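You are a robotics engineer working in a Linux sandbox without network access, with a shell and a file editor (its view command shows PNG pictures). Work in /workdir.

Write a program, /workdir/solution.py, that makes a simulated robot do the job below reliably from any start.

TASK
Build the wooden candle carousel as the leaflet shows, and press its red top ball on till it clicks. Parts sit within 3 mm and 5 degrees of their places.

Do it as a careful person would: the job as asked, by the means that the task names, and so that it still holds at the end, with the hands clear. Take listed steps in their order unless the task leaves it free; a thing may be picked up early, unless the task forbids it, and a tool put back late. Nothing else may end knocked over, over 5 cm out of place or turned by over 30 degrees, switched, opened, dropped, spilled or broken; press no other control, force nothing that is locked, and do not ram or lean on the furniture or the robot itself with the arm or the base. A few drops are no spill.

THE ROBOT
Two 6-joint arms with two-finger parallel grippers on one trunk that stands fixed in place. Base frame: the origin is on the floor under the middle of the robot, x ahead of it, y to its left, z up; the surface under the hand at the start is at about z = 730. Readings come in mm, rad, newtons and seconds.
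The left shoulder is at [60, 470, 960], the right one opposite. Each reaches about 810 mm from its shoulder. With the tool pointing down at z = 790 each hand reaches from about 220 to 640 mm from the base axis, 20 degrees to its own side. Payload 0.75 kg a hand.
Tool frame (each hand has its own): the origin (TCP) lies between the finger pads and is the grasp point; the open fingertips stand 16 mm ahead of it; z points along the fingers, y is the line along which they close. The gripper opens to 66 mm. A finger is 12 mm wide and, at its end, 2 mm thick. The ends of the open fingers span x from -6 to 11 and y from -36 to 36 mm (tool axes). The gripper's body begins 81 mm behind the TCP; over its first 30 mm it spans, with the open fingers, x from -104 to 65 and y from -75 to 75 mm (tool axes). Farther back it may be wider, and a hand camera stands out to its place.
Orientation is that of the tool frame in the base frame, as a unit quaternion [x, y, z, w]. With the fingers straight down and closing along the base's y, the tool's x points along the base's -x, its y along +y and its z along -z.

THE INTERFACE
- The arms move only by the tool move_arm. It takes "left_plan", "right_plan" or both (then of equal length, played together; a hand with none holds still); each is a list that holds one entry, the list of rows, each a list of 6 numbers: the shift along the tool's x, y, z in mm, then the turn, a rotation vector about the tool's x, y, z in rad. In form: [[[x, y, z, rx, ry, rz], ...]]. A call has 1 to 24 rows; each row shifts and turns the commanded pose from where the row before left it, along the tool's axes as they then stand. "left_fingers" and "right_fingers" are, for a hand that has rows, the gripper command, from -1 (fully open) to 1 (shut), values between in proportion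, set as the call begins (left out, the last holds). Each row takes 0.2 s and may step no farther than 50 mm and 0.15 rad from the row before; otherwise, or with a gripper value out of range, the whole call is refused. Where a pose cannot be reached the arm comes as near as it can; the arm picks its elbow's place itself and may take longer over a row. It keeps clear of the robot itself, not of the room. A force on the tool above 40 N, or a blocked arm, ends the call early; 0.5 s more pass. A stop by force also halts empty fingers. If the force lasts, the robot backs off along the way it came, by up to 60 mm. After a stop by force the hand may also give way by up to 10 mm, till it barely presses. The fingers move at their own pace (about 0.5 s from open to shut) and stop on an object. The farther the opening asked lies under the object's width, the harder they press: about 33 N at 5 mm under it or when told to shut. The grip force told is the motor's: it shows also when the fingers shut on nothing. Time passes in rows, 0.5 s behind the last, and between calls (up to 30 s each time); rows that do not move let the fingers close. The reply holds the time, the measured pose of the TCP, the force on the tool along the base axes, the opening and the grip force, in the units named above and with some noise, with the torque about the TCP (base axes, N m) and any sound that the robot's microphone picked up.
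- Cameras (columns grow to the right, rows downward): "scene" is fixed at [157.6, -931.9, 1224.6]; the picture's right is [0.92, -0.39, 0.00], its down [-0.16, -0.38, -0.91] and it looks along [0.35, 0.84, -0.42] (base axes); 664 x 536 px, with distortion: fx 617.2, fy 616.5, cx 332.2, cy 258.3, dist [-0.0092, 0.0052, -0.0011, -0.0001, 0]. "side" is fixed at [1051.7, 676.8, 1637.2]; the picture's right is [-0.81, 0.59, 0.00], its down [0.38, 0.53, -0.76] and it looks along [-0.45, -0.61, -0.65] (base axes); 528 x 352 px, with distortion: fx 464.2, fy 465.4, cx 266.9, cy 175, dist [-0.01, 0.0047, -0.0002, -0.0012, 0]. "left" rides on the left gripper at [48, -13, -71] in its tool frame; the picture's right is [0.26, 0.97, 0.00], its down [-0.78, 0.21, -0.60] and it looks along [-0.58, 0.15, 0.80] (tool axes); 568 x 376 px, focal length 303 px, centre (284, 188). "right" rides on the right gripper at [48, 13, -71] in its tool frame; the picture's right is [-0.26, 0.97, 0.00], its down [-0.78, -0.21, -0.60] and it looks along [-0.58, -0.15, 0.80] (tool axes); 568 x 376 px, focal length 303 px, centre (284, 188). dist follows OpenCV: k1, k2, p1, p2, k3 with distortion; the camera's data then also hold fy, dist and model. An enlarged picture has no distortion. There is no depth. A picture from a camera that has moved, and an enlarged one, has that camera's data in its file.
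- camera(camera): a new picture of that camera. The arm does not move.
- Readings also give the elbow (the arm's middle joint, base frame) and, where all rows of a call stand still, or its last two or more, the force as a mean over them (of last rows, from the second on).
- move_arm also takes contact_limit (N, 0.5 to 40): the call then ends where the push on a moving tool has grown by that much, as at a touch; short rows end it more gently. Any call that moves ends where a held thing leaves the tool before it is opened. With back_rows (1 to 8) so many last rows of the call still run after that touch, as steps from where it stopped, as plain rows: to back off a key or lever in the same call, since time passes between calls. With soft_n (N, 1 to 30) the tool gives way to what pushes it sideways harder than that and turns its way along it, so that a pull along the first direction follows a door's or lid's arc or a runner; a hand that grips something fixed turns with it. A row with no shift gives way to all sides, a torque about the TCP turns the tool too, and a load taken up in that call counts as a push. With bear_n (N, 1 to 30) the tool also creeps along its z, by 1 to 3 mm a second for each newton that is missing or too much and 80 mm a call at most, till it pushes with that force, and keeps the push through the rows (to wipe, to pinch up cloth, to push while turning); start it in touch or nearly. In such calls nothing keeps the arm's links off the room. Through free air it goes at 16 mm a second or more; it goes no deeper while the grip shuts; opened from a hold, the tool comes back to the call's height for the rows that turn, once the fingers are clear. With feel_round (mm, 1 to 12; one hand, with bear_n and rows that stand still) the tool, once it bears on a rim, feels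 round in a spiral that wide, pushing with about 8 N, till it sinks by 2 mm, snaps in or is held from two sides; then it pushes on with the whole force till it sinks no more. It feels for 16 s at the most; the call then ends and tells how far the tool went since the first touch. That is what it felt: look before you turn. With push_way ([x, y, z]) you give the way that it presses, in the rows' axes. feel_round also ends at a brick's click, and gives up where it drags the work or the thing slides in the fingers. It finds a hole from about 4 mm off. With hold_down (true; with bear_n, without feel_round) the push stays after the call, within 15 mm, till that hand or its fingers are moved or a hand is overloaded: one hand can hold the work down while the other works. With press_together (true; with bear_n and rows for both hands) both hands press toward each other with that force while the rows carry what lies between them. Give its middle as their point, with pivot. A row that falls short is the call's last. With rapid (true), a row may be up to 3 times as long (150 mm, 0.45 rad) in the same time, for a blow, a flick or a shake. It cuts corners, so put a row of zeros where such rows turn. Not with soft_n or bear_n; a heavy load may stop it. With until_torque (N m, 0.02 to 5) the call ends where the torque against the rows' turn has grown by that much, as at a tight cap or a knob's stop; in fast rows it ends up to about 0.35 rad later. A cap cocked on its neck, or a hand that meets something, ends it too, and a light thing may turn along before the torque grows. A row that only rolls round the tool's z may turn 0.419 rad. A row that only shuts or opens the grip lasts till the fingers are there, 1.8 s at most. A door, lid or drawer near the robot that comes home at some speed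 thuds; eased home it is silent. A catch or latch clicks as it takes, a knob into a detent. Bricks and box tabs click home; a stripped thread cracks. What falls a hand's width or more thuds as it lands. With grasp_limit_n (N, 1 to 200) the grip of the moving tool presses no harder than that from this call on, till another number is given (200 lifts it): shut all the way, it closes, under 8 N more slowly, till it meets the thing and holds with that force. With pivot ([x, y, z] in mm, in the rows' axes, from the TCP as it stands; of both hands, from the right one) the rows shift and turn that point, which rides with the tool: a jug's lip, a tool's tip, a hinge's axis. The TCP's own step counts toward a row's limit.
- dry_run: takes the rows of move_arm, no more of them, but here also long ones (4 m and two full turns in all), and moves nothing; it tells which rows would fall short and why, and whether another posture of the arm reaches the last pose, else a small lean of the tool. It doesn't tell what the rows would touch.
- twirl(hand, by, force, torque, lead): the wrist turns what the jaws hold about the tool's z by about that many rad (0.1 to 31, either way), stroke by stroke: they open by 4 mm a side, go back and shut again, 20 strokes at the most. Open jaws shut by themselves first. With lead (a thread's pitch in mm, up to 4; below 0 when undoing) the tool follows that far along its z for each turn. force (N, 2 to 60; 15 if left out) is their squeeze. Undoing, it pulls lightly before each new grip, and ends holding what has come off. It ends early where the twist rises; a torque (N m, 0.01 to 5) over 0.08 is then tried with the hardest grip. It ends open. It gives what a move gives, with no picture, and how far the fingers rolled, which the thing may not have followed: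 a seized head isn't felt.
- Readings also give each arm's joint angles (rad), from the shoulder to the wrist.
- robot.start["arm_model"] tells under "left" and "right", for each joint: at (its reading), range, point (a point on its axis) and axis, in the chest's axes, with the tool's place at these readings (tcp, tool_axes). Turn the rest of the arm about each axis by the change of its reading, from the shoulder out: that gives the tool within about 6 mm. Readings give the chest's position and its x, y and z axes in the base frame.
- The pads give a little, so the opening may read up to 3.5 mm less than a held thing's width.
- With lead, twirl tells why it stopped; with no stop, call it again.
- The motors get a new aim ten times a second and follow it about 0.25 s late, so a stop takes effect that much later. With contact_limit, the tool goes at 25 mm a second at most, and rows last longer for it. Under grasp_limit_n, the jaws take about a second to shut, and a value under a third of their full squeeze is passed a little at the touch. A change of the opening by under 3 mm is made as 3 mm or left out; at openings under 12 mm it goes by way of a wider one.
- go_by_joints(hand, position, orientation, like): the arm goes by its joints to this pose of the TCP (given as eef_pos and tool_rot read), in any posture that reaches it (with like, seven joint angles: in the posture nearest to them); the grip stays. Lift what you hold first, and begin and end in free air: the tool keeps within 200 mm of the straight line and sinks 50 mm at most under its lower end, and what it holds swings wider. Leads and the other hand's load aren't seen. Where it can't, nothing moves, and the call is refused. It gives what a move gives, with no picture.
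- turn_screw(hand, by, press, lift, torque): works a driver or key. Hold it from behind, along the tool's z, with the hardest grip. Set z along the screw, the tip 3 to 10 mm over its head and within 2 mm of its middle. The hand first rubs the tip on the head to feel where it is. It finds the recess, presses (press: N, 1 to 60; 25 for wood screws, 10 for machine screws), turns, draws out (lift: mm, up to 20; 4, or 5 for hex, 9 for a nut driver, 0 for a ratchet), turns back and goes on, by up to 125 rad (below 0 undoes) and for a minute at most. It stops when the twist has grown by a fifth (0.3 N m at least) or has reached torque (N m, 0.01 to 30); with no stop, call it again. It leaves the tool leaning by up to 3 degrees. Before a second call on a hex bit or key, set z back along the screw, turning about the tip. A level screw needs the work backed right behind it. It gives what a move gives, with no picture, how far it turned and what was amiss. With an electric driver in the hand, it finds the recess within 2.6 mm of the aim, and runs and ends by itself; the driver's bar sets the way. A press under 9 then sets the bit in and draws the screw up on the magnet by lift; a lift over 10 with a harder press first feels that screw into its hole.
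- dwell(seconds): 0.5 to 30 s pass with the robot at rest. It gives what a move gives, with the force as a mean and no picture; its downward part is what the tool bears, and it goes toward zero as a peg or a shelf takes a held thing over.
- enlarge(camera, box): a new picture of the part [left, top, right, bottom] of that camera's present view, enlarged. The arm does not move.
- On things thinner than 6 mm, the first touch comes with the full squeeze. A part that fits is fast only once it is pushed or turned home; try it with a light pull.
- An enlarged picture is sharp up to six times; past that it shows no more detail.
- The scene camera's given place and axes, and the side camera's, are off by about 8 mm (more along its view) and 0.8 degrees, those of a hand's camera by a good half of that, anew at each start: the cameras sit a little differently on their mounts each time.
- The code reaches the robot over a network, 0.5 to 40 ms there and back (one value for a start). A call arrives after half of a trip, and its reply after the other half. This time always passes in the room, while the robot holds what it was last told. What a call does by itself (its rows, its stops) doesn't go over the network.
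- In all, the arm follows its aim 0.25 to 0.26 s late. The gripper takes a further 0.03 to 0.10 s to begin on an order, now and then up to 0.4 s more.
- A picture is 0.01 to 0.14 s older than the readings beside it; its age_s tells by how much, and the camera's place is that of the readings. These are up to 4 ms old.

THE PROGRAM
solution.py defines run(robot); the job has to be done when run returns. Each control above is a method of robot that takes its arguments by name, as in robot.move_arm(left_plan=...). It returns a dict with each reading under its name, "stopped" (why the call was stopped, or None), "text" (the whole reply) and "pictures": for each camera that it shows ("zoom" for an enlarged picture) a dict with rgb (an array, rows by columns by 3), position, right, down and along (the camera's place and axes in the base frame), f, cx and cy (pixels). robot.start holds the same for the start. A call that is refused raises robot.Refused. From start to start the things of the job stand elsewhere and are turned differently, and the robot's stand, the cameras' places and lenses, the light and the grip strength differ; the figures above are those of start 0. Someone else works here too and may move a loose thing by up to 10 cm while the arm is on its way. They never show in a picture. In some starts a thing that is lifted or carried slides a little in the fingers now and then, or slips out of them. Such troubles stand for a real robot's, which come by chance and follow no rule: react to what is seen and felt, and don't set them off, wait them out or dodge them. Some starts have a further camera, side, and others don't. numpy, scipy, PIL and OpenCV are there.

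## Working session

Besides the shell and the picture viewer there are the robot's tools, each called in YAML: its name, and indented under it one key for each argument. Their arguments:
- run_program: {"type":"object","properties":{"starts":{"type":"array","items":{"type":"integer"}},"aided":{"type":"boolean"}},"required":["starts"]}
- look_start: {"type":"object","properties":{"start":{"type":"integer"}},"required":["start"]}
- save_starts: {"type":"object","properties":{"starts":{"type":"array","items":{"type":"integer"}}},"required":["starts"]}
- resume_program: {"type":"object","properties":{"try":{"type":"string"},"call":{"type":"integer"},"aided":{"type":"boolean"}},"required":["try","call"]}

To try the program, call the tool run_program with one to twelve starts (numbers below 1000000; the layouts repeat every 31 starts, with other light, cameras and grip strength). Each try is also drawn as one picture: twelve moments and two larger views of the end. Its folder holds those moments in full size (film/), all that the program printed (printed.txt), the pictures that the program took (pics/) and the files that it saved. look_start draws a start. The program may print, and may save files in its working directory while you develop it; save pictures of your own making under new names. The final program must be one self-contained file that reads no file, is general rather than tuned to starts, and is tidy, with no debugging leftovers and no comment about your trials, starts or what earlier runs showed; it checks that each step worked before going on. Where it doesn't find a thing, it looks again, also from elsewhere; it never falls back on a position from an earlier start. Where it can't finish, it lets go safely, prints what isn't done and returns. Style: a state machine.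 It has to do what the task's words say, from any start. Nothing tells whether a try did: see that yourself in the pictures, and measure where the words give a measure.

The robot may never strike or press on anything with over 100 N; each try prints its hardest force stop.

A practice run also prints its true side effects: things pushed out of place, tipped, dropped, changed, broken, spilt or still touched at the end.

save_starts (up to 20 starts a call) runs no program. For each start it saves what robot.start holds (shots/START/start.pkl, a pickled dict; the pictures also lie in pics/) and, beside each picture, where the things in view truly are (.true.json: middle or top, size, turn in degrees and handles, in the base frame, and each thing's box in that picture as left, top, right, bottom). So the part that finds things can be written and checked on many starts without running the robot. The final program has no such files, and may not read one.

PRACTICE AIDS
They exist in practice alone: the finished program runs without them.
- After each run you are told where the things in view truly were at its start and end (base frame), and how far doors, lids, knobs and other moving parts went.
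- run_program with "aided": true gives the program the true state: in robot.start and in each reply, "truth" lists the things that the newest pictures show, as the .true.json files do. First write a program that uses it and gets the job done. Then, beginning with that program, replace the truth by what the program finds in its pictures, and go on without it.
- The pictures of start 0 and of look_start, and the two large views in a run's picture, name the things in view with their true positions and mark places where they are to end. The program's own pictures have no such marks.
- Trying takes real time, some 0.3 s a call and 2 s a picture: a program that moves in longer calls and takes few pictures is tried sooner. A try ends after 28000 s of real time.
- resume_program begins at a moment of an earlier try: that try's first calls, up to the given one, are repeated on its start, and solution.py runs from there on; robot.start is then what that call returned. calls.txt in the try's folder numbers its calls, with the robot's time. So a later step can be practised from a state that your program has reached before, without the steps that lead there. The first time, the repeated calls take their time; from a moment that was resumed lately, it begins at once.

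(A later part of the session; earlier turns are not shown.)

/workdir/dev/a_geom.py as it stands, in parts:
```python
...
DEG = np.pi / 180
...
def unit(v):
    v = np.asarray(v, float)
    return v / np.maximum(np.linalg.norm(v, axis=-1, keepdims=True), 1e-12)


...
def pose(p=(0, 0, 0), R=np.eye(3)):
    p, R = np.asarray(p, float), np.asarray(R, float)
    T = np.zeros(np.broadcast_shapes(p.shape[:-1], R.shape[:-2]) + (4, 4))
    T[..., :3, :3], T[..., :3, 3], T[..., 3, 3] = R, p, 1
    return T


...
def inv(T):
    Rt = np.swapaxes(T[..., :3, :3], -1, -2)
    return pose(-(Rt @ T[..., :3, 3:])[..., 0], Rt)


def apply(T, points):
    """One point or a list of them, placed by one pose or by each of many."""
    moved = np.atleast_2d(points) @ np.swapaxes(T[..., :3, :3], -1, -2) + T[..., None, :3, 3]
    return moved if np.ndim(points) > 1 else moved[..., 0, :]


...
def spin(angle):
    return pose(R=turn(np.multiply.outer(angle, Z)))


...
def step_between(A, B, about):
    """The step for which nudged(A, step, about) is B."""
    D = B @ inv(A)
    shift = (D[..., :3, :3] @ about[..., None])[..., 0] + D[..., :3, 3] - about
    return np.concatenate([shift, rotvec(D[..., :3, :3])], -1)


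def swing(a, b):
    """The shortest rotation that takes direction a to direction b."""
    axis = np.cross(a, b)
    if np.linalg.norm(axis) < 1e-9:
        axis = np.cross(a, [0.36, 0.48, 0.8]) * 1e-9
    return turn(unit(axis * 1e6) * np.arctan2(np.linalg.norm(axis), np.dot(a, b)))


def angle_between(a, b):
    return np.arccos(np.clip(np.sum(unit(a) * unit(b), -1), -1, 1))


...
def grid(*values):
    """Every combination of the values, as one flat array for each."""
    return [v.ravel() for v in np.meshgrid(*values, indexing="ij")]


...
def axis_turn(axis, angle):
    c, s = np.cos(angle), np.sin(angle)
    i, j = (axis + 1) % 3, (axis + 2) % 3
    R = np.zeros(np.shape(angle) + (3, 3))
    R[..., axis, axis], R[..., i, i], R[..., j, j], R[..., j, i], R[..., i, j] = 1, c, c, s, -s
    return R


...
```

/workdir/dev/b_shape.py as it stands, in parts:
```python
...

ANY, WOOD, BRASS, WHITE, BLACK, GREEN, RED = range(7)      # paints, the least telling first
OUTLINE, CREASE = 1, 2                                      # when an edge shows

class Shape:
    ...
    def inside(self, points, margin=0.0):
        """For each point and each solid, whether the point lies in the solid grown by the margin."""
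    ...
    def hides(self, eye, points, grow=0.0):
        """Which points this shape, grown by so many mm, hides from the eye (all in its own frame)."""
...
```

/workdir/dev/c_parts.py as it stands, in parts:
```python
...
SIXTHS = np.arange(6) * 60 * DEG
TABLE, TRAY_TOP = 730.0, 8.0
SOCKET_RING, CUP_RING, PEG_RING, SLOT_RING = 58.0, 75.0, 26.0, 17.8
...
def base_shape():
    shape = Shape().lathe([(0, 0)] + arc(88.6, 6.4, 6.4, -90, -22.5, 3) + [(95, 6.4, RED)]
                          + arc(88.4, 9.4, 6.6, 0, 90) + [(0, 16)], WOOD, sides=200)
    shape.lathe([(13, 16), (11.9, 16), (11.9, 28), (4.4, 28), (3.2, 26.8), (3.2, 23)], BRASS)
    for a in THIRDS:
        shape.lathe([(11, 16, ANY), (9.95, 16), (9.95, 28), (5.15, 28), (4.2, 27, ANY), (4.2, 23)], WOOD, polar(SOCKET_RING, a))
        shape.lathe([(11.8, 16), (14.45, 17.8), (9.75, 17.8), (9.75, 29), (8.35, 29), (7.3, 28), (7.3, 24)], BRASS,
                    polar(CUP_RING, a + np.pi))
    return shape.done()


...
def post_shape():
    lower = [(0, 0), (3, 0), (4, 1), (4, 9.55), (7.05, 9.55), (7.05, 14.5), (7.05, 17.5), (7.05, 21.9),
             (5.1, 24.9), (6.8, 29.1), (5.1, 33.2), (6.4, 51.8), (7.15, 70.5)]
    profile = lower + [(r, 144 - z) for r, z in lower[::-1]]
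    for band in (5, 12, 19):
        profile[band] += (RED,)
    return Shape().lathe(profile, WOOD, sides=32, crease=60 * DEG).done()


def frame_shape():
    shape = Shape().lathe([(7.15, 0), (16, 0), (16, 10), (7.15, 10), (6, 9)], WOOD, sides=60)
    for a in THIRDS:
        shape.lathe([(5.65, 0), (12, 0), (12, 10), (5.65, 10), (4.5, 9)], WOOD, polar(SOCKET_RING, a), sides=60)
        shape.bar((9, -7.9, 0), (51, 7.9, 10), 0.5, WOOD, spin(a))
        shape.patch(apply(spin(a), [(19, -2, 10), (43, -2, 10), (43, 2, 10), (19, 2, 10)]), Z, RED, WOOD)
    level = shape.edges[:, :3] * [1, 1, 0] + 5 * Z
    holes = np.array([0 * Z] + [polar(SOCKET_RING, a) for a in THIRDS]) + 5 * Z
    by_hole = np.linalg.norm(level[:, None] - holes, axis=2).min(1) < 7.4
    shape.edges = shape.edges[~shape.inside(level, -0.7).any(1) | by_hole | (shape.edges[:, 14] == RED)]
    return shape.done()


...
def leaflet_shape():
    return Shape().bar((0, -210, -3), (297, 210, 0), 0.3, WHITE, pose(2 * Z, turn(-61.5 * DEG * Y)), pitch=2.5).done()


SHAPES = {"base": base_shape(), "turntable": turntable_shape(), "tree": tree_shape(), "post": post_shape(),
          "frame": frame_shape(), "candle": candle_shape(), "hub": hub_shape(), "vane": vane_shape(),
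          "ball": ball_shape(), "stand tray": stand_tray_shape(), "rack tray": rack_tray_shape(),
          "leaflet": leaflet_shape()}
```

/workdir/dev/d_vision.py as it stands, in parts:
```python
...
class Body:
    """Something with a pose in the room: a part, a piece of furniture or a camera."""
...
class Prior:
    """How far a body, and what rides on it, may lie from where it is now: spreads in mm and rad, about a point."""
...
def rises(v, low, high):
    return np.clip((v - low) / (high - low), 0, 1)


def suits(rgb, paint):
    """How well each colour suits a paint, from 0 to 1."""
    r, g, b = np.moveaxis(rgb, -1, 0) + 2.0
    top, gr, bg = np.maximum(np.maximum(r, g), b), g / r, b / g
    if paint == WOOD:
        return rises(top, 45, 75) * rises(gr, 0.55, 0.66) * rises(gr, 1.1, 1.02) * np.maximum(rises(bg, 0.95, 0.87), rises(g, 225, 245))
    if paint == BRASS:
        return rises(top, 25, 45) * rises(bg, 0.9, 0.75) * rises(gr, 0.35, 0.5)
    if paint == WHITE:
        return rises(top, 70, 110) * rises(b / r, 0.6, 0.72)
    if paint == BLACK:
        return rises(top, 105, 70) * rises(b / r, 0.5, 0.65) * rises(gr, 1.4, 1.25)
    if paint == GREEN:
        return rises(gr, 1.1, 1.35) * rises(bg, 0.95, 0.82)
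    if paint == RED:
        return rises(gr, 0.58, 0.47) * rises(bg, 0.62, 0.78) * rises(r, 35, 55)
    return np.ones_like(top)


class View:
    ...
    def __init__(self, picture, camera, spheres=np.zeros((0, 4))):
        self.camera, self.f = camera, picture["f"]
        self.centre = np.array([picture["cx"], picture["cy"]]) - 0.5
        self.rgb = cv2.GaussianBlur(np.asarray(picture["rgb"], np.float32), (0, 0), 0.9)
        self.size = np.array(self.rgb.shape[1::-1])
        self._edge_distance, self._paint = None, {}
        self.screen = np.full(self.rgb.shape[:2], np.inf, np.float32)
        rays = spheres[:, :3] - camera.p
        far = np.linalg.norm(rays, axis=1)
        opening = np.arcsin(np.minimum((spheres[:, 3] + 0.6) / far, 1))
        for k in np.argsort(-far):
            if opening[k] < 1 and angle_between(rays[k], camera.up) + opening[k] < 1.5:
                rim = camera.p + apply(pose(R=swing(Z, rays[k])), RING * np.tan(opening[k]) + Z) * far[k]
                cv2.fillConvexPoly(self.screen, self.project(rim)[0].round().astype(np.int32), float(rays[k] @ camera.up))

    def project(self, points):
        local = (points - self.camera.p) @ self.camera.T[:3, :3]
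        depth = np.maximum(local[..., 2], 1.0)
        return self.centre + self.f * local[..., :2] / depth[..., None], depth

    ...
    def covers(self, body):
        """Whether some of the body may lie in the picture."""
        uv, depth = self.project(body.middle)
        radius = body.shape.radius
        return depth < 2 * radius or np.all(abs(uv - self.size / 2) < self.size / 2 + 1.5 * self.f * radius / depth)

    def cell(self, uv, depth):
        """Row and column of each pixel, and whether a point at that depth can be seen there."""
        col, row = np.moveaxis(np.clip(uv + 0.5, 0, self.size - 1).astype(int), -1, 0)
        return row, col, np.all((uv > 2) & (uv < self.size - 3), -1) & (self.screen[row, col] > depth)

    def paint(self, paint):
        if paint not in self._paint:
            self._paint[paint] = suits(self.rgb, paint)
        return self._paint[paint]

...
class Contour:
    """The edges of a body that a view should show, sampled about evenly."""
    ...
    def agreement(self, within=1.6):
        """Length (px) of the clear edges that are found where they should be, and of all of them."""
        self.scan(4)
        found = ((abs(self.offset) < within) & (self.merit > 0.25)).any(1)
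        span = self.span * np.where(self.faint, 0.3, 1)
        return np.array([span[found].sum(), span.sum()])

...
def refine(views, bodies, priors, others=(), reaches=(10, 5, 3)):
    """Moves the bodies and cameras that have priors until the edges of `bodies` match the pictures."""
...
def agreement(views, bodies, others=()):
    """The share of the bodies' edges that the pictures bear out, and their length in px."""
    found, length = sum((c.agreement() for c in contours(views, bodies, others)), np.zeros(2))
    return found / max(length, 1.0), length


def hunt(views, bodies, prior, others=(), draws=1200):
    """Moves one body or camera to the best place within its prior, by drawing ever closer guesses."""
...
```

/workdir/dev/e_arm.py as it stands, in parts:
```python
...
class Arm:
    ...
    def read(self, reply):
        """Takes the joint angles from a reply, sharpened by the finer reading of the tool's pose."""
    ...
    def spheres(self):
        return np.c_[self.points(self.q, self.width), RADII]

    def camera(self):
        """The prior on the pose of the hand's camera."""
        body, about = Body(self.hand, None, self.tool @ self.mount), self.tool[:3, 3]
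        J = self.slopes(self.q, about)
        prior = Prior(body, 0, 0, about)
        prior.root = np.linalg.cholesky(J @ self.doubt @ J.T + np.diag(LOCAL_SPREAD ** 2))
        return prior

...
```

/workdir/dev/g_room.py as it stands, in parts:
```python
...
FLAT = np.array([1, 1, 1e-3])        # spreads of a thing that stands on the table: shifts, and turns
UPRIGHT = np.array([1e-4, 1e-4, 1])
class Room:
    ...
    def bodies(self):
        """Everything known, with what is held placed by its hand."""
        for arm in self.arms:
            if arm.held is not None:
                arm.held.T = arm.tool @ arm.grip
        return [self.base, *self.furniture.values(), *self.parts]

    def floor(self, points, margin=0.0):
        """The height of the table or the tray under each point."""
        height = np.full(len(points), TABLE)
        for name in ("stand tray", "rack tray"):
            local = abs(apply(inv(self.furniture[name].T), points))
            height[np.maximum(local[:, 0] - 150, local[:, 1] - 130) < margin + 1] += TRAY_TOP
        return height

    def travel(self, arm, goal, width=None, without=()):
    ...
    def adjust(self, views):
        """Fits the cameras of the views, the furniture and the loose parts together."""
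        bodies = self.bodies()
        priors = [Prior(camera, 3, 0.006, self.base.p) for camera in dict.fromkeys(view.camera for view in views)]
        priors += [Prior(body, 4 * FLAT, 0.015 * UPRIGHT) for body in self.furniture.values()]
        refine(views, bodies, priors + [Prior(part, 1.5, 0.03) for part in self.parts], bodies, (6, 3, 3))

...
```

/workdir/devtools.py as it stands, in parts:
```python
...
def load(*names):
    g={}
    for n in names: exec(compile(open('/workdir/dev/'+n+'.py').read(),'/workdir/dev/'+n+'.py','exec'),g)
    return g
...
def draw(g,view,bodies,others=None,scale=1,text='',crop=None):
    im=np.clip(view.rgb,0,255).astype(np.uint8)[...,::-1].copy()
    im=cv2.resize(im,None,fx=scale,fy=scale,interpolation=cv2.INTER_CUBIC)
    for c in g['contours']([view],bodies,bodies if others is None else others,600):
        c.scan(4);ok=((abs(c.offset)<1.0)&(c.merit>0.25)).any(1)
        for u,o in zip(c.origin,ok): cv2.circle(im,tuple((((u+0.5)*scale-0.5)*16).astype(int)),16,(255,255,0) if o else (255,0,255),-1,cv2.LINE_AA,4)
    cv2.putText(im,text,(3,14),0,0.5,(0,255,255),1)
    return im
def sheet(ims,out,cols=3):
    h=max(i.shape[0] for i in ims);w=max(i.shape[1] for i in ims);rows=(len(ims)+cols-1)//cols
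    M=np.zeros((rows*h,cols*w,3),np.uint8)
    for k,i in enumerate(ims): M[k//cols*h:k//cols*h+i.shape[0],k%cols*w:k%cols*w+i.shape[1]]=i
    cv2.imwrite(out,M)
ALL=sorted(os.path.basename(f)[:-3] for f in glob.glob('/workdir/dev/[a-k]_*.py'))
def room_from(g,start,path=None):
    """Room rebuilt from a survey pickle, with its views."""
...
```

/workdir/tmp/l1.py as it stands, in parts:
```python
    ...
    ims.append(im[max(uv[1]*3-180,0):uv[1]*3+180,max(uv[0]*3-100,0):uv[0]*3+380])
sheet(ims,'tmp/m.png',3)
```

```bash
cd /workdir && python3 - <<'E'
def sub(f,a,b):
    s=open(f).read(); assert s.count(a)==1,(f,a,s.count(a)); open(f,'w').write(s.replace(a,b))
sub('dev/b_shape.py','ANY, WOOD, BRASS, WHITE, BLACK, GREEN, RED = range(7)      # paints, the least telling first\nOUTLINE, CREASE = 1, 2                                      # when an edge shows',
 'ANY, WOOD, PALE, BRASS, WHITE, BLACK, GREEN, RED = range(8)      # paints, the least telling first\nOUTLINE, CREASE = 1, 2                                            # when an edge shows')
sub('dev/d_vision.py','''    if paint == BRASS:''','''    if paint == PALE:
        return rises(r, 150, 190) * rises(b / r, 0.47, 0.55) * rises(b / r, 0.8, 0.72)
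    if paint == BRASS:''')
sub('dev/c_parts.py','(0, -210, -3), (297, 210, 0)','(0, -213, -3), (300, 213, 0)')
f='dev/g_room.py'
sub(f,'''        priors += [Prior(body, 4 * FLAT, 0.015 * UPRIGHT) for body in self.furniture.values()]
''','''        priors += [Prior(body, 4, 0.015) if name == "leaflet" else Prior(body, 4 * FLAT, 0.015 * UPRIGHT)
                   for name, body in self.furniture.items()]
''')
sub(f,'''            height[np.maximum(local[:, 0] - 150, local[:, 1] - 130) < margin + 1] += TRAY_TOP
''','''            height[np.maximum(local[:, 0] - 150, local[:, 1] - 130) < margin + 1] += TRAY_TOP
        height[np.linalg.norm((points - self.base.p)[:, :2], axis=1) < 90] += BASE_TOP
''')
sub('dev/c_parts.py','TABLE, TRAY_TOP = 730.0, 8.0','TABLE, TRAY_TOP, BASE_TOP = 730.0, 8.0, 16.0')
E
cat > dev/h_search.py <<'E'


# ---------------------------------------------------------------- finding the parts

def stood(x, y, z, angle=0.0):
    return pose((x, y, z), axis_turn(2, angle))


# The holders on the trays, the larger of two like-coloured kinds first.
HOLDERS = {
    "turntable": ("stand tray", [stood(90, -75, 9, 60 * DEG)]),
    "post": ("stand tray", [stood(-45, y, 9.4) for y in (80, 0, -80)]),
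    "frame": ("stand tray", [stood(62, 52, 16)]),
    "vane": ("rack tray", [stood(x, 104, 24.6, -90 * DEG) for x in range(-115, 116, 46)]),
    "tree": ("rack tray", [stood(45, -100, 8), stood(45, -45, 8), stood(105, -72, 8)]),
    "hub": ("rack tray", [stood(-95, -72, 8, 30 * DEG)]),
    "candle": ("stand tray", [stood(-110, y, 8) for y in (80, 0, -80)]),
    "ball": ("rack tray", [stood(-20, -72, 8)]),
}
# A part's telling paint, the spot that shows it, the turns that repeat its shape, and where down is as it may lie.
LOOKS = {
    "turntable": (WHITE, (0, 0, 16), 3, [(0, 0, -1), (0.4, 0, -1), (1, 0, 0.22)]),
    "post": (PALE, (0, 0, 72), 0, [(1, 0, 0)]),
    "frame": (PALE, (0, 0, 6), 3, [(0, 0, -1), (0, 0, 1)]),
    "vane": (PALE, (68, 0, 5), 1, [(0, -0.2, 1), (0.15, 0.45, -0.9), (0.1, 0, -1), (0, 0.9, -0.4), (0, -1, 0.3)]),
    "tree": (GREEN, (0, 0, 28), 0, [(0, 0, -1), (1, 0, -0.6), (1, 0, 0.1)]),
    "hub": (RED, (0, 0, 11), 6, [(0, 0, -1), (0, 0, 1)]),
    "candle": (RED, (0, 0, 33), 0, [(0, 0, -1), (1, 0, 0)]),
    "ball": (RED, (0, 0, 18), 0, [(0, 0, -1), (1, 0, -0.2)]),
}
FOUND = 0.5                          # the share of a part's edges that the pictures must bear out


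class Search:
    """Looks in a set of views for the parts whose places are not known."""

    def __init__(self, room, views):
        self.room, self.views = room, views

    def missing(self):
        return [kind for kind, (_, holders) in HOLDERS.items()
                for _ in range(len(holders) - sum(part.name == kind for part in self.room.parts))]

    def run(self):
        """Adds what it finds to the room, and returns the kinds that are still missing."""
        for kind in dict.fromkeys(self.missing()):
            tray, holders = HOLDERS[kind]
            for holder in holders:
                if kind in self.missing():
                    self.try_poses(kind, [self.room.furniture[tray].T @ holder], 1.5, 0.02)
        for kind in self.missing():
            for down in LOOKS[kind][3]:
                pass
            for spot in self.spots(kind):
                if self.try_poses(kind, self.lying(kind, spot), [6, 6, 3], 0.14):
                    break
        return self.missing()

    def spots(self, kind):
        """The likeliest points on the table at which the views show a kind's paint and no known thing."""
        room, (paint, spot, _, downs) = self.room, LOOKS[kind]
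        xs, ys = np.arange(160, 860, 4.0), np.arange(-680, 560, 4.0)
        points, peaks = np.column_stack(grid(xs, ys, [0.0])), []
        for height in {round(self.height(kind, down) / 12) * 12 for down in downs}:
            points[:, 2] = room.floor(points) + height
            cells = [view.cell(*view.project(points)) for view in self.views]
            seen = np.array([cell[2] for cell in cells])
            shown = np.array([view.paint(paint)[cell[:2]] for view, cell in zip(self.views, cells)]) * seen
            some = np.flatnonzero(shown.sum(0) > 1.2)
            for body in room.bodies():
                back = inv(body.T)
                local = apply(back, points[some])
                for k, view in enumerate(self.views):
                    seen[k, some] &= ~body.shape.hides(apply(back, view.camera.p), local, 1.5)
                if body in room.parts:
                    seen[:, some] &= ~body.shape.inside(local, 8).any(1)
            score = np.zeros(len(points))
            score[some] = ((shown * seen).sum(0) / (seen.sum(0) + 1.0))[some] ** 2
            score = cv2.GaussianBlur(score.reshape(len(xs), -1), (0, 0), 2.0)
            top = np.flatnonzero((score == cv2.dilate(score, np.ones((9, 9)))) & (score > 0.04))
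            peaks += [(score.flat[k], points[k].copy()) for k in top]
        chosen = []
        for _, point in sorted(peaks, key=lambda peak: -peak[0]):
            if all(np.linalg.norm((point - other)[:2]) > 12 for other in chosen):
                chosen.append(point)
        return chosen[:4]

    @staticmethod
    def height(kind, down):
        """How high a kind's spot is over the ground on which it lies this way."""
        return ((SHAPES[kind].skin - LOOKS[kind][1]) @ unit(down)).max()

    def lying(self, kind, point):
        """The poses in which a part may lie with its spot over a point."""
        _, spot, repeats, downs = LOOKS[kind]
        poses = []
        for down in downs:
            level = repeats != 1 and down[0] == 0
            headings = np.arange(0, 360 / (repeats or 360) if level else 360, 20) * DEG
            at = np.r_[point[:2], self.room.floor(point[None], 10)[0] + self.height(kind, down)]
            poses += list(pose(at, axis_turn(2, headings) @ swing(unit(down), -Z)) @ pose(-np.array(spot)))
        return poses

    def try_poses(self, kind, poses, shift, tilt):
        """Fits a new part from each of the poses, and keeps the best if the views bear it out."""
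        room, part = self.room, Body(kind, SHAPES[kind], poses[0])
        near = [body for body in room.bodies() if np.linalg.norm(body.middle - part.middle) < body.shape.radius + 200]
        views = self.best_views(part, near)
        ranked = []
        for T in poses:
            part.T = T
            prior = Prior(part, shift, tilt, apply(T, LOOKS[kind][1]))
            ranked.append((hunt(views[:4], [part], prior, near, 240), part.T))
        fits = []
        for _, part.T in sorted(ranked, key=lambda entry: -entry[0])[:5]:
            fits.append((self.settle(part, views, near, np.multiply(shift, 0.5), tilt), part.T))
        fit, part.T = max(fits, key=lambda entry: entry[0])
        self.room.note(kind, fit, part, fits)
        clash = any(body.shape.inside(apply(inv(body.T) @ part.T, part.shape.skin), -1).any(1).mean() > 0.1
                    for body in near if body in room.parts)
        if fit > FOUND and not clash:
            room.parts.append(part)
        return part in room.parts

    def best_views(self, part, near):
        """The sharpest view of a part from each camera that sees it, the best first."""
        best = {}
        for view in self.views:
            if view.covers(part):
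                worth = Contour(view, part, near).span.sum()
                if worth > max(best.get(view.camera, (None, 0))[1], 30):
                    best[view.camera] = view, worth
        return [view for view, _ in sorted(best.values(), key=lambda entry: -entry[1])][:6]

    @staticmethod
    def settle(part, views, near, shift, tilt):
        """Fits a part closely, also in its other turns about its axis, and tells how well it agrees."""
        repeats = LOOKS[part.name][2]
        hunt(views, [part], Prior(part, shift, tilt * 0.7), near, 600)
        refine(views, [part], [Prior(part, shift, tilt)], near, (5, 3))
        if repeats > 1:
            start, fits = part.T, []
            for angle in np.arange(0, 360 / repeats, 8) * DEG:
                part.T = start @ spin(angle)
                fits.append((agreement(views, [part], near)[0], angle))
            part.T = start @ spin(max(fits)[1])
            refine(views, [part], [Prior(part, 1, 0.05)], near, (5, 3))
        return agreement(views, [part], near)[0]
E
sed -i '/for down in LOOKS\[kind\]\[3\]:/,+1d' dev/h_search.py
cat > tmp/s2.py <<'E'
from devtools import *
import json
g=load(*ALL);globals().update(g)
V=len(sys.argv)>2 and sys.argv[2]=='v'
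for s in map(int,sys.argv[1].split(',')):
    room,views=room_from(g,s);notes=[]
    room.note=lambda kind,fit,part,fits:notes.append((kind,fit,part,[round(float(f[0]),2) for f in fits]))
    t=time.time();room.adjust(views);miss=Search(room,views).run();t=time.time()-t
    home=[n for n in notes if len(n[3])==1]
    print('start',s,'%.0fs'%t,'missing',miss,'home min ok %.2f max no %.2f'%(min(n[1] for n in home if n[2] in room.parts),max([0]+[n[1] for n in home if n[2] not in room.parts])))
    for k,f,p,fs in notes:
        if len(fs)>1 or V: print('   ',k,'OK' if p in room.parts else 'no',fs,apply(inv(room.base.T),p.middle).round(0),'tilt %.0f'%(angle_between(p.up,Z)/DEG))
    room.adjust(views)
    pickle.dump([(b.name,b.T) for b in room.bodies()],open(f'tmp/layout{s}.pkl','wb'))
    ims=[]
    for k,f,p,fs in notes:
        if len(fs)>1 and p in room.parts:
            for v in Search(room,views).best_views(p,room.bodies())[:2]:
                uv,d=v.project(p.middle);sc=65/(p.shape.radius*v.f/d);im=draw(g,v,[p],room.bodies(),sc)
                ims.append(cv2.getRectSubPix(im,(150,150),tuple((uv+.5)*sc)))
    if ims: sheet(ims,f'tmp/found{s}.png',12)
E
(./py tmp/s2.py 0,2,3,5,7,8,9 > tmp/o1.txt 2>&1 &  ./py tmp/s2.py 11,12,14,15,17,18,19 > tmp/o2.txt 2>&1; wait); cat tmp/o1.txt tmp/o2.txt
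```

```text
start 0 22s missing ['vane'] home min ok 0.52 max no 0.19
    vane no [0.25, 0.31, 0.21, 0.34, 0.26] [ 22. -31.  23.] tilt 31
    vane no [0.32, 0.4, 0.3, 0.29, 0.3] [ -2. -43.  16.] tilt 25
    vane no [0.27, 0.22, 0.31, 0.27, 0.29] [-35. -22.  18.] tilt 163
    vane no [0.31, 0.36, 0.31, 0.29, 0.27] [75. 56. 23.] tilt 105
    tree OK [0.67, 0.23, 0.26, 0.22, 0.2] [127. 391.  29.] tilt 1
    hub OK [0.91, 0.91, 0.87, 0.91, 0.86] [-147.  167.   17.] tilt 179
start 2 8s missing [] home min ok 0.54 max no 0.03
    tree OK [0.68, 0.3, 0.27, 0.21, 0.31] [-142.  231.   37.] tilt 0
    hub OK [0.8, 0.79, 0.79, 0.81, 0.81] [-159.  165.   17.] tilt 0
    ball OK [0.97, 0.94, 0.72, 0.72, 0.86] [-184.  305.   11.] tilt 88
start 3 7s missing [] home min ok 0.59 max no 0.03
    tree OK [0.6, 0.6, 0.63, 0.34, 0.26] [157. 178.  20.] tilt 63
    tree OK [0.81, 0.25, 0.3, 0.32, 0.2] [-181.  161.   29.] tilt 0
start 5 29s missing ['vane'] home min ok 0.58 max no 0.22
    turntable OK [0.8, 0.84, 0.79, 0.83, 0.77] [ 185. -249.   90.] tilt 0
    vane no [0.26, 0.23, 0.26, 0.3, 0.22] [-37.  29.  35.] tilt 96
    vane no [0.43, 0.38, 0.35, 0.31, 0.39] [-33.   9.  13.] tilt 20
    vane no [0.27, 0.3, 0.3, 0.23, 0.23] [25. 13. 25.] tilt 164
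    vane no [0.24, 0.3, 0.22, 0.29, 0.26] [ 10. -48.  34.] tilt 86
    tree OK [0.8, 0.29, 0.25, 0.26, 0.24] [115. 164.  37.] tilt 0
    tree OK [0.79, 0.31, 0.32, 0.31, 0.23] [-180.  176.   29.] tilt 0
start 7 36s missing ['vane'] home min ok 0.55 max no 0.38
    turntable no [0.35, 0.28, 0.29, 0.26, 0.19] [138. 169.  21.] tilt 90
    turntable no [0.33, 0.27, 0.31, 0.27, 0.49] [221. 237.  80.] tilt 32
    turntable no [0.36, 0.36, 0.29, 0.26, 0.29] [247. 335.  46.] tilt 74
    turntable OK [0.9, 0.65, 0.71, 0.72, 0.68] [ 183. -303.   91.] tilt 0
    vane no [0.31, 0.25, 0.33, 0.28, 0.27] [68. -1. 22.] tilt 102
    vane no [0.33, 0.28, 0.3, 0.3, 0.29] [-36.   8.  17.] tilt 34
    vane no [0.38, 0.31, 0.34, 0.33, 0.28] [67. 59. 14.] tilt 154
    vane no [0.15, 0.34, 0.32, 0.43, 0.43] [  1. -43.  17.] tilt 163
    tree OK [0.84, 0.34, 0.33, 0.25, 0.27] [-181.  164.   29.] tilt 0
    tree OK [0.83, 0.35, 0.36, 0.33, 0.29] [-180.  298.   29.] tilt 0
    ball OK [0.75, 0.78, 0.57, 0.5, 0.33] [-142.  103.   11.] tilt 91
start 8 8s missing [] home min ok 0.52 max no 0.03
    tree OK [0.76, 0.29, 0.34, 0.32, 0.31] [125. 142.  38.] tilt 0
    hub no [0.13, 0.09, 0.11, 0.09, 0.13] [-57. 431.   7.] tilt 173
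    hub OK [0.65, 0.66, 0.64, 0.6, 0.61] [-176.  198.   16.] tilt 163
    ball OK [0.95, 0.95, 0.64, 0.64, 0.62] [-59. 414.  12.] tilt 86
start 9 14s missing [] home min ok 0.56 max no 0.10
    turntable OK [0.89, 0.89, 0.89, 0.89, 0.29] [ 152. -330.   89.] tilt 28
    tree OK [0.76, 0.24, 0.22, 0.25, 0.28] [-137.  111.   30.] tilt 1
start 11 31s missing ['vane', 'tree'] home min ok 0.58 max no 0.26
    turntable OK [0.87, 0.85, 0.85, 0.86, 0.85] [ 190. -283.   90.] tilt 0
    vane no [0.29, 0.3, 0.27, 0.27, 0.31] [ 6. 48. 27.] tilt 166
    vane no [0.29, 0.31, 0.28, 0.28, 0.32] [24. 36. 24.] tilt 32
    vane no [0.43, 0.38, 0.27, 0.32, 0.39] [-32.  12.  16.] tilt 24
    vane no [0.28, 0.28, 0.33, 0.31, 0.26] [ 52. -46.  28.] tilt 13
    tree OK [0.8, 0.3, 0.22, 0.28, 0.25] [129. 154.  37.] tilt 1
    tree OK [0.61, 0.24, 0.29, 0.26, 0.26] [-181.  194.   29.] tilt 1
    tree no [0.49, 0.33, 0.37, 0.3, 0.25] [-184.  357.   27.] tilt 0
    hub OK [0.76, 0.75, 0.77, 0.73, 0.75] [-160.  133.   17.] tilt 180
    ball OK [0.71, 0.78, 0.6, 0.75, 0.53] [-123.  217.   19.] tilt 86
start 12 22s missing ['vane'] home min ok 0.54 max no 0.23
    vane no [0.28, 0.25, 0.3, 0.23, 0.27] [-29.  19.  30.] tilt 89
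    vane no [0.28, 0.33, 0.31, 0.31, 0.31] [54. 45. 21.] tilt 62
    vane no [0.28, 0.32, 0.31, 0.24, 0.29] [-27.   8.  30.] tilt 95
    vane no [0.24, 0.28, 0.29, 0.31, 0.26] [ 66. -44.  26.] tilt 71
    tree OK [0.8, 0.26, 0.22, 0.24, 0.21] [122. 137.  37.] tilt 0
    tree OK [0.69, 0.27, 0.21, 0.24, 0.28] [-47. 389.  29.] tilt 0
    hub OK [0.74, 0.65, 0.67, 0.74, 0.65] [-147.  125.   17.] tilt 0
start 14 29s missing ['vane'] home min ok 0.58 max no 0.16
    turntable OK [0.87, 0.69, 0.69, 0.68, 0.66] [ 183. -258.   91.] tilt 0
    vane no [0.35, 0.32, 0.33, 0.29, 0.24] [54. 43. 32.] tilt 71
    vane no [0.36, 0.28, 0.27, 0.3, 0.29] [-31.   1.  12.] tilt 33
    vane no [0.37, 0.33, 0.39, 0.29, 0.26] [-33.  11.  16.] tilt 27
    vane no [0.3, 0.29, 0.32, 0.32, 0.3] [ -2. -42.  19.] tilt 35
    tree OK [0.7, 0.28, 0.31, 0.3, 0.32] [130. 111.  29.] tilt 0
    tree OK [0.65, 0.27, 0.26, 0.28, 0.27] [-61. 392.  29.] tilt 1
    tree OK [0.58, 0.27, 0.29, 0.23, 0.24] [-14. 392.  29.] tilt 0
start 15 42s missing ['post', 'post', 'post', 'vane'] home min ok 0.67 max no 0.43
    turntable OK [0.8, 0.81, 0.8, 0.81, 0.81] [ 128. -323.  100.] tilt 0
    post no [0.19, 0.16, 0.15, 0.14, 0.1] [-21.  43.  18.] tilt 101
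    post no [0.16, 0.19, 0.16, 0.17, 0.19] [ 25. -13.  25.] tilt 100
    post no [0.16, 0.16, 0.1, 0.14, 0.15] [-33. -16.  23.] tilt 74
    post no [0.19, 0.18, 0.19, 0.19, 0.16] [ 18. -45.  23.] tilt 103
    post no [0.19, 0.16, 0.15, 0.14, 0.1] [-21.  43.  18.] tilt 101
    post no [0.16, 0.19, 0.16, 0.17, 0.19] [ 25. -13.  25.] tilt 100
    post no [0.16, 0.16, 0.1, 0.14, 0.15] [-33. -16.  23.] tilt 74
    post no [0.19, 0.18, 0.19, 0.19, 0.16] [ 18. -45.  23.] tilt 103
    post no [0.19, 0.16, 0.15, 0.14, 0.1] [-21.  43.  18.] tilt 101
    post no [0.16, 0.19, 0.16, 0.17, 0.19] [ 25. -13.  25.] tilt 100
    post no [0.16, 0.16, 0.1, 0.14, 0.15] [-33. -16.  23.] tilt 74
    post no [0.19, 0.18, 0.19, 0.19, 0.16] [ 18. -45.  23.] tilt 103
    vane no [0.26, 0.25, 0.28, 0.24, 0.23] [58. -2. 28.] tilt 7
    vane no [0.31, 0.35, 0.28, 0.36, 0.28] [-2. 44. 16.] tilt 34
    vane no [0.28, 0.25, 0.32, 0.24, 0.32] [-32.   5.  19.] tilt 165
    vane no [0.38, 0.39, 0.42, 0.34, 0.34] [74.  7. 30.] tilt 4
    hub OK [0.72, 0.45, 0.71, 0.77, 0.77] [-167.  148.   15.] tilt 13
start 17 24s missing ['post', 'vane'] home min ok 0.52 max no 0.46
    post no [0.18, 0.15, 0.13, 0.13, 0.17] [24. 18. 21.] tilt 82
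    post no [0.11, 0.16, 0.17, 0.19, 0.2] [ -5. -46.  21.] tilt 101
    post no [0.19, 0.19, 0.21, 0.12, 0.2] [ 5. 42. 26.] tilt 90
    post no [0.16, 0.16, 0.17, 0.18, 0.15] [13. -5. 25.] tilt 83
    vane no [0.26, 0.28, 0.31, 0.27, 0.23] [-10.  50.  29.] tilt 5
    vane no [0.24, 0.27, 0.3, 0.25, 0.36] [ 21. -19.  14.] tilt 35
    vane no [0.32, 0.29, 0.41, 0.31, 0.38] [74.  7. 28.] tilt 5
    vane no [0.3, 0.29, 0.37, 0.37, 0.39] [ 63. -60.  20.] tilt 6
    hub OK [0.88, 0.97, 0.97, 0.97, 0.88] [-171.  121.   16.] tilt 163
start 18 13s missing [] home min ok 0.57 max no 0.11
    turntable OK [0.73, 0.88, 0.72, 0.72, 0.71] [ 133. -335.   91.] tilt 0
    tree OK [0.7, 0.4, 0.38, 0.32, 0.32] [-178.  116.   29.] tilt 0
    hub OK [0.71, 0.66, 0.66, 0.66, 0.83] [-182.  180.   14.] tilt 12
    ball OK [0.85, 0.82, 0.65, 0.63, 0.43] [-163.   51.   11.] tilt 86
start 19 35s missing ['vane', 'vane'] home min ok 0.52 max no 0.20
    vane no [0.28, 0.25, 0.3, 0.27, 0.27] [28.  1. 33.] tilt 66
    vane no [0.34, 0.31, 0.39, 0.32, 0.29] [ 72. -11.  27.] tilt 104
    vane no [0.28, 0.29, 0.25, 0.29, 0.24] [-28.  19.  27.] tilt 19
    vane no [0.26, 0.28, 0.29, 0.26, 0.28] [ 5. 41. 27.] tilt 118
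    vane no [0.28, 0.25, 0.3, 0.27, 0.27] [28.  1. 33.] tilt 66
    vane no [0.34, 0.31, 0.39, 0.32, 0.29] [ 72. -11.  27.] tilt 104
    vane no [0.28, 0.29, 0.25, 0.29, 0.24] [-28.  19.  27.] tilt 19
    vane no [0.26, 0.28, 0.29, 0.26, 0.28] [ 5. 41. 27.] tilt 118
    tree OK [0.71, 0.34, 0.24, 0.29, 0.25] [-156.  310.   37.] tilt 0
    hub OK [0.9, 0.89, 0.87, 0.86, 0.86] [-150.  171.   17.] tilt 179
```

```bash
cd /workdir && cat > tmp/s3.py <<'E'
from devtools import *
g=load(*ALL);globals().update(g)
ims=[]
for s,kind,T in ((15,'post',lambda r:r.furniture['stand tray'].T@HOLDERS['post'][1][0]),(11,'tree',lambda r:r.base.T@pose((-181,356,0)))):
    room,views=room_from(g,s);room.adjust(views)
    p=Body(kind,SHAPES[kind],T(room));S=Search(room,views);vs=S.best_views(p,room.bodies());print(S.settle(p,vs,room.bodies(),1,.02),step_between(T(room),p.T,p.middle))
    for v in vs:
        uv,d=v.project(p.middle);sc=140/(p.shape.radius*v.f/d);im=draw(g,v,[p],room.bodies(),sc)
        im=cv2.getRectSubPix(im,(240,300),tuple((uv+.5)*sc));cv2.putText(im,'%s %.2f x%.1f'%(v.camera.name,agreement([v],[p],room.bodies())[0],sc),(3,14),0,0.5,(0,255,255),1);ims.append(im)
    ims+=[ims[0]*0]*(-len(ims)%6)
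sheet(ims,'tmp/m.png',6)
E
./py tmp/s3.py
```

```text
0.4396623075649727 [ 0.027  0.561  0.183 -0.001 -0.001  0.008]
0.5356214248569943 [-0.313 -0.213 -0.19  -0.002 -0.001 -0.009]
```

View /workdir/tmp/m.png

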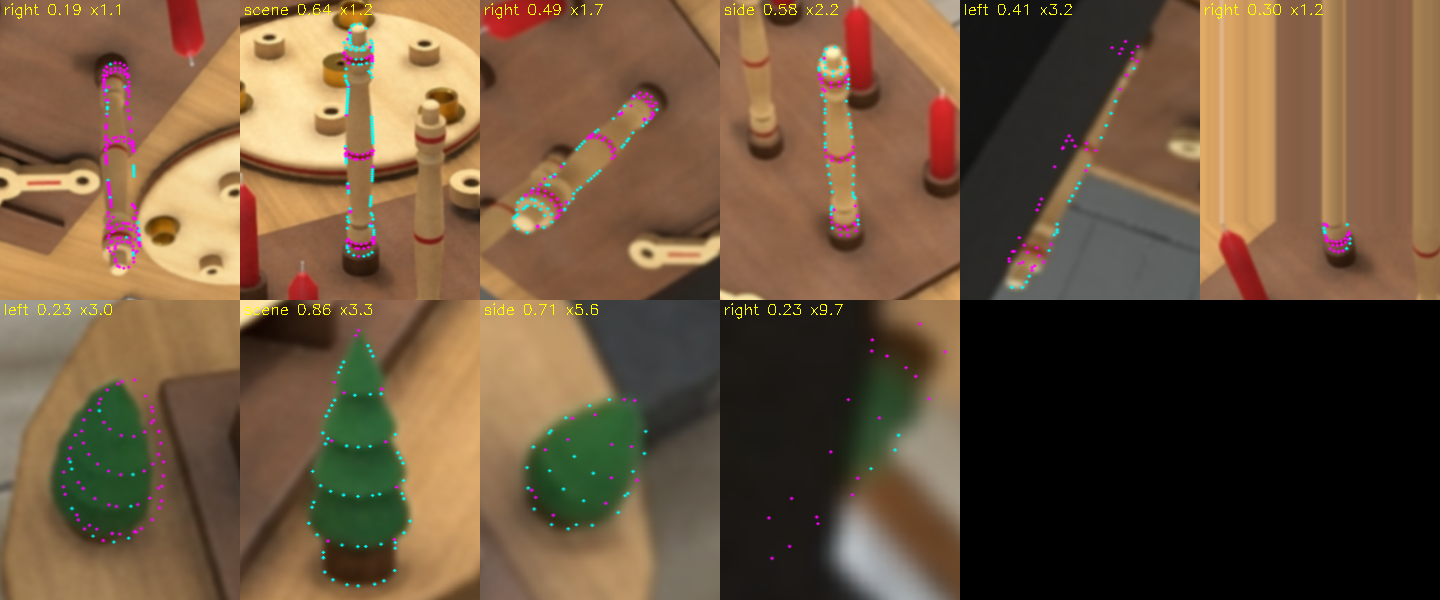

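```bash
cd /workdir && cat > tmp/s4.py <<'E'
from devtools import *
g=load(*ALL);globals().update(g)
ims=[]
for s,k in ((15,12),(11,20)):
    room,views=room_from(g,s);v=views[k];im=(v.rgb[...,::-1]**.7*5).clip(0,255).astype(np.uint8).copy()
    cs,_=cv2.findContours((v.screen<150).astype(np.uint8),cv2.RETR_LIST,cv2.CHAIN_APPROX_NONE);cv2.drawContours(im,cs,-1,(0,255,0),1);ims.append(im)
sheet(ims,'tmp/m.png',2)
E
./py tmp/s4.py
```

```text
(no output)
```

View /workdir/tmp/m.png

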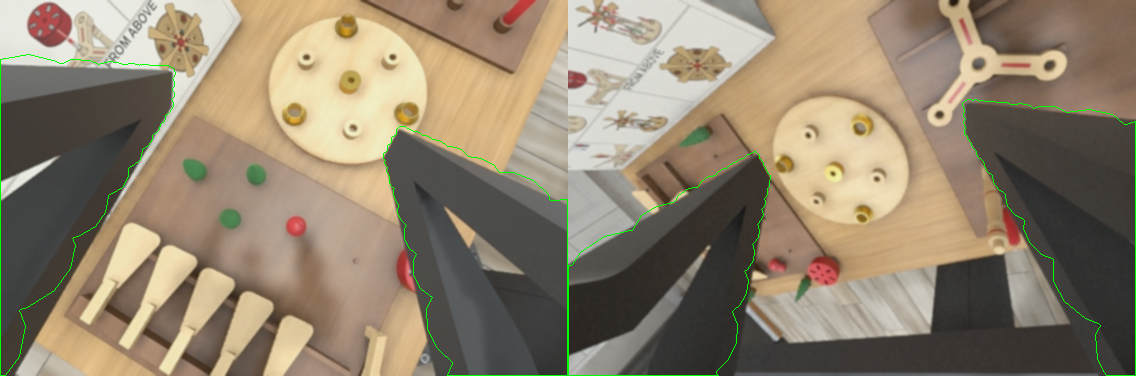

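```bash
cd /workdir && cat > tmp/ed.py <<'E'
def sub(f,a,b):
    f='/workdir/dev/'+f if '/' not in f else f
    s=open(f).read(); assert s.count(a)==1,(f,a,s.count(a)); open(f,'w').write(s.replace(a,b))
def between(f,a,b,new):
    f='/workdir/dev/'+f if '/' not in f else f
    s=open(f).read(); assert s.count(a)==1,(f,a,s.count(a)); i=s.index(a); j=len(s) if b is None else s.index(b,i); open(f,'w').write(s[:i]+new+s[j:])
E
cd tmp && python3 - <<'E'
from ed import *
sub('d_vision.py','(spheres[:, 3] + 0.6) / far','(spheres[:, 3] + 1.2) / far')
sub('c_parts.py','[(95, 6.4, RED)]','[(95, 6.4, ANY)]')
sub('c_parts.py','profile[band] += (RED,)','profile[band] += (ANY,)')
sub('c_parts.py','(19, 2, 10)]), Z, RED, WOOD)','(19, 2, 10)]), Z, ANY, WOOD)')
sub('c_parts.py','(shape.edges[:, 14] == RED)]','(shape.edges[:, 14] == ANY)]')
between('h_search.py','    def run(self):','    def spots(self','''    def check_holders(self):
        for kind in dict.fromkeys(self.missing()):
            tray, holders = HOLDERS[kind]
            for holder in holders:
                if kind in self.missing():
                    self.try_poses(kind, [self.room.furniture[tray].T @ holder], 1.5, 0.02)

    def run(self):
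        """Adds what it finds to the room, and returns the kinds that are still missing."""
        self.check_holders()
        self.room.adjust(self.views)
        for kind in dict.fromkeys(self.missing()):
            for spot in self.spots(kind):
                if kind in self.missing():
                    self.try_poses(kind, self.lying(kind, spot), [6, 6, 3], 0.14)
        return self.missing()

''')
between('h_search.py','            for body in room.bodies():\n                back','            score = np.zeros','''            for body in room.bodies():
                back = inv(body.T)
                local = apply(back, points[some])
                alike = (WOOD if paint == PALE else paint) in body.shape.edges[:, 14]
                for k, view in enumerate(self.views):
                    eye = apply(back, view.camera.p)
                    seen[k, some] &= ~body.shape.hides(eye, local + alike * 300 * unit(local - eye), 1.5)
''')
sub('h_search.py','return chosen[:4]','return chosen[:3 + self.missing().count(kind)]')
between('h_search.py','        fits = []\n        for _, part.T','        clash =','''        fits = []
        for _, part.T in sorted(ranked, key=lambda entry: -entry[0])[:6]:
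            fits.append((*self.settle(part, views, near, np.multiply(shift, 0.5), tilt), part.T))
        fit, _, part.T = max(fits, key=lambda entry: (entry[0] - 0.35) * entry[1])
        self.room.note(kind, fit, part, fits)
''')
sub('h_search.py','''        return agreement(views, [part], near)[0]
''','''        return agreement(views, [part], near)
''')
sub('h_search.py','FOUND = 0.5 ','FOUND = 0.45')
E
cd ..; sed -i 's/room.adjust(views);miss/miss/' tmp/s2.py
(./py tmp/s2.py 0,2,3,5,7,8,9 > tmp/o1.txt 2>&1 &  ./py tmp/s2.py 11,12,14,15,17,18,19 > tmp/o2.txt 2>&1; wait); cat tmp/o1.txt tmp/o2.txt | grep -v 'tree OK'
```

```text
start 0 13s missing [] home min ok 0.76 max no 0.17
    vane OK [0.88, 0.86, 0.77, 0.78, 0.86, 0.86] [-181.  290.    9.] tilt 12
    hub OK [0.9, 0.91, 0.86, 0.9, 0.86, 0.85] [-147.  168.   17.] tilt 0
start 2 9s missing [] home min ok 0.73 max no 0.04
    hub OK [0.84, 0.85, 0.84, 0.85, 0.85, 0.86] [-159.  166.   17.] tilt 0
    ball OK [0.72, 0.94, 0.95, 0.72, 0.6, 0.6] [-184.  306.   11.] tilt 88
start 3 9s missing [] home min ok 0.75 max no 0.02
start 5 20s missing [] home min ok 0.82 max no 0.20
    turntable OK [0.84, 0.82, 0.58, 0.84, 0.82, 0.84] [ 185. -248.   90.] tilt 0
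    vane OK [0.9, 0.81, 0.88, 0.89, 0.9, 0.81] [ 72. 394.   8.] tilt 15
start 7 20s missing [] home min ok 0.79 max no 0.32
    turntable OK [0.9, 0.91, 0.71, 0.69, 0.91, 0.61] [ 183. -303.   91.] tilt 0
    vane OK [0.47, 0.56, 0.41, 0.46, 0.49, 0.39] [119. 370.  10.] tilt 10
    ball OK [0.76, 0.74, 0.58, 0.71, 0.47, 0.44] [-142.  103.   11.] tilt 89
start 8 10s missing [] home min ok 0.73 max no 0.02
    hub no [0.13, 0.11, 0.09, 0.09, 0.15, 0.12] [-58. 431.   7.] tilt 173
    hub OK [0.64, 0.63, 0.63, 0.59, 0.6, 0.59] [-176.  198.   16.] tilt 15
    ball OK [0.95, 0.95, 0.7, 0.58, 0.61, 0.62] [-59. 414.  11.] tilt 86
start 9 16s missing [] home min ok 0.78 max no 0.11
    turntable OK [0.88, 0.89, 0.88, 0.88, 0.28, 0.23] [ 152. -330.   89.] tilt 28
start 11 23s missing [] home min ok 0.66 max no 0.31
    turntable OK [0.89, 0.89, 0.9, 0.9, 0.9, 0.9] [ 190. -283.   90.] tilt 0
    vane OK [0.84, 0.89, 0.89, 0.88, 0.83, 0.87] [ 66. 412.   5.] tilt 15
    hub OK [0.86, 0.86, 0.86, 0.85, 0.85, 0.86] [-161.  134.   17.] tilt 0
    ball OK [0.91, 0.9, 0.68, 0.64, 0.63, 0.63] [-123.  218.   19.] tilt 86
start 12 12s missing [] home min ok 0.77 max no 0.21
    vane OK [0.41, 0.49, 0.39, 0.47, 0.3, 0.31] [120. 478.  10.] tilt 50
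    hub OK [0.76, 0.65, 0.64, 0.67, 0.76, 0.75] [-147.  125.   17.] tilt 0
start 14 20s missing [] home min ok 0.70 max no 0.16
    turntable OK [0.88, 0.67, 0.68, 0.67, 0.86, 0.88] [ 183. -258.   91.] tilt 0
    vane OK [0.68, 0.59, 0.8, 0.82, 0.74, 0.45] [-185.  138.    7.] tilt 21
start 15 18s missing [] home min ok 0.59 max no 0.18
    turntable OK [0.88, 0.88, 0.88, 0.88, 0.89, 0.87] [ 128. -322.   99.] tilt 0
    vane OK [0.73, 0.65, 0.75, 0.71, 0.75, 0.56] [-166.  277.   10.] tilt 28
    hub OK [0.75, 0.75, 0.76, 0.77, 0.7, 0.77] [-167.  148.   15.] tilt 13
start 17 10s missing [] home min ok 0.68 max no 0.23
    vane OK [0.75, 0.8, 0.67, 0.73, 0.8, 0.67] [149. 301.  11.] tilt 175
    hub OK [0.88, 0.97, 0.97, 0.98, 0.9, 0.88] [-171.  122.   16.] tilt 17
start 18 14s missing [] home min ok 0.73 max no 0.11
    turntable OK [0.7, 0.7, 0.71, 0.88, 0.7, 0.88] [ 133. -334.   91.] tilt 0
    hub OK [0.69, 0.76, 0.67, 0.81, 0.81, 0.81] [-182.  181.   15.] tilt 12
    ball OK [0.84, 0.85, 0.65, 0.5, 0.62, 0.68] [-163.   51.   11.] tilt 86
start 19 15s missing [] home min ok 0.68 max no 0.21
    vane OK [0.86, 0.87, 0.64, 0.86, 0.85, 0.82] [  6. 406.   8.] tilt 42
    vane OK [0.83, 0.78, 0.83, 0.79, 0.65, 0.51] [-150.  405.    8.] tilt 178
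    hub OK [0.85, 0.86, 0.9, 0.86, 0.86, 0.87] [-150.  171.   17.] tilt 1
```

```bash
cd /workdir && cat > tmp/s5.py <<'E'
from devtools import *
g=load(*ALL);globals().update(g)
ims=[]
for s,at in ((7,(119,370,10)),(12,(120,400,10))):
    room,views=room_from(g,s);room.parts=[Body(n,SHAPES[n],T) for n,T in pickle.load(open(f'tmp/layout{s}.pkl','rb'))[4:]];room.adjust(views)
    p=Body('leaflet',SHAPES['vane'],room.base.T@pose(np.array(at)-[45,0,0]));S=Search(room,views);vs=S.best_views(p,[])[:4]
    for v in vs:
        uv,d=v.project(p.middle);sc=1.35/(v.f/d);im=draw(g,v,[b for b in room.parts if b.name=='vane'],room.bodies(),sc)
        im=cv2.getRectSubPix(im,(330,300),tuple((uv+.5)*sc));cv2.putText(im,'%s x%.1f'%(v.camera.name,sc),(3,14),0,0.5,(0,255,255),1);ims.append(im)
    ims+=[ims[0]*0]*(-len(ims)%4)
sheet(ims,'tmp/m.png',4)
E
./py tmp/s5.py
```

```text
(no output)
```

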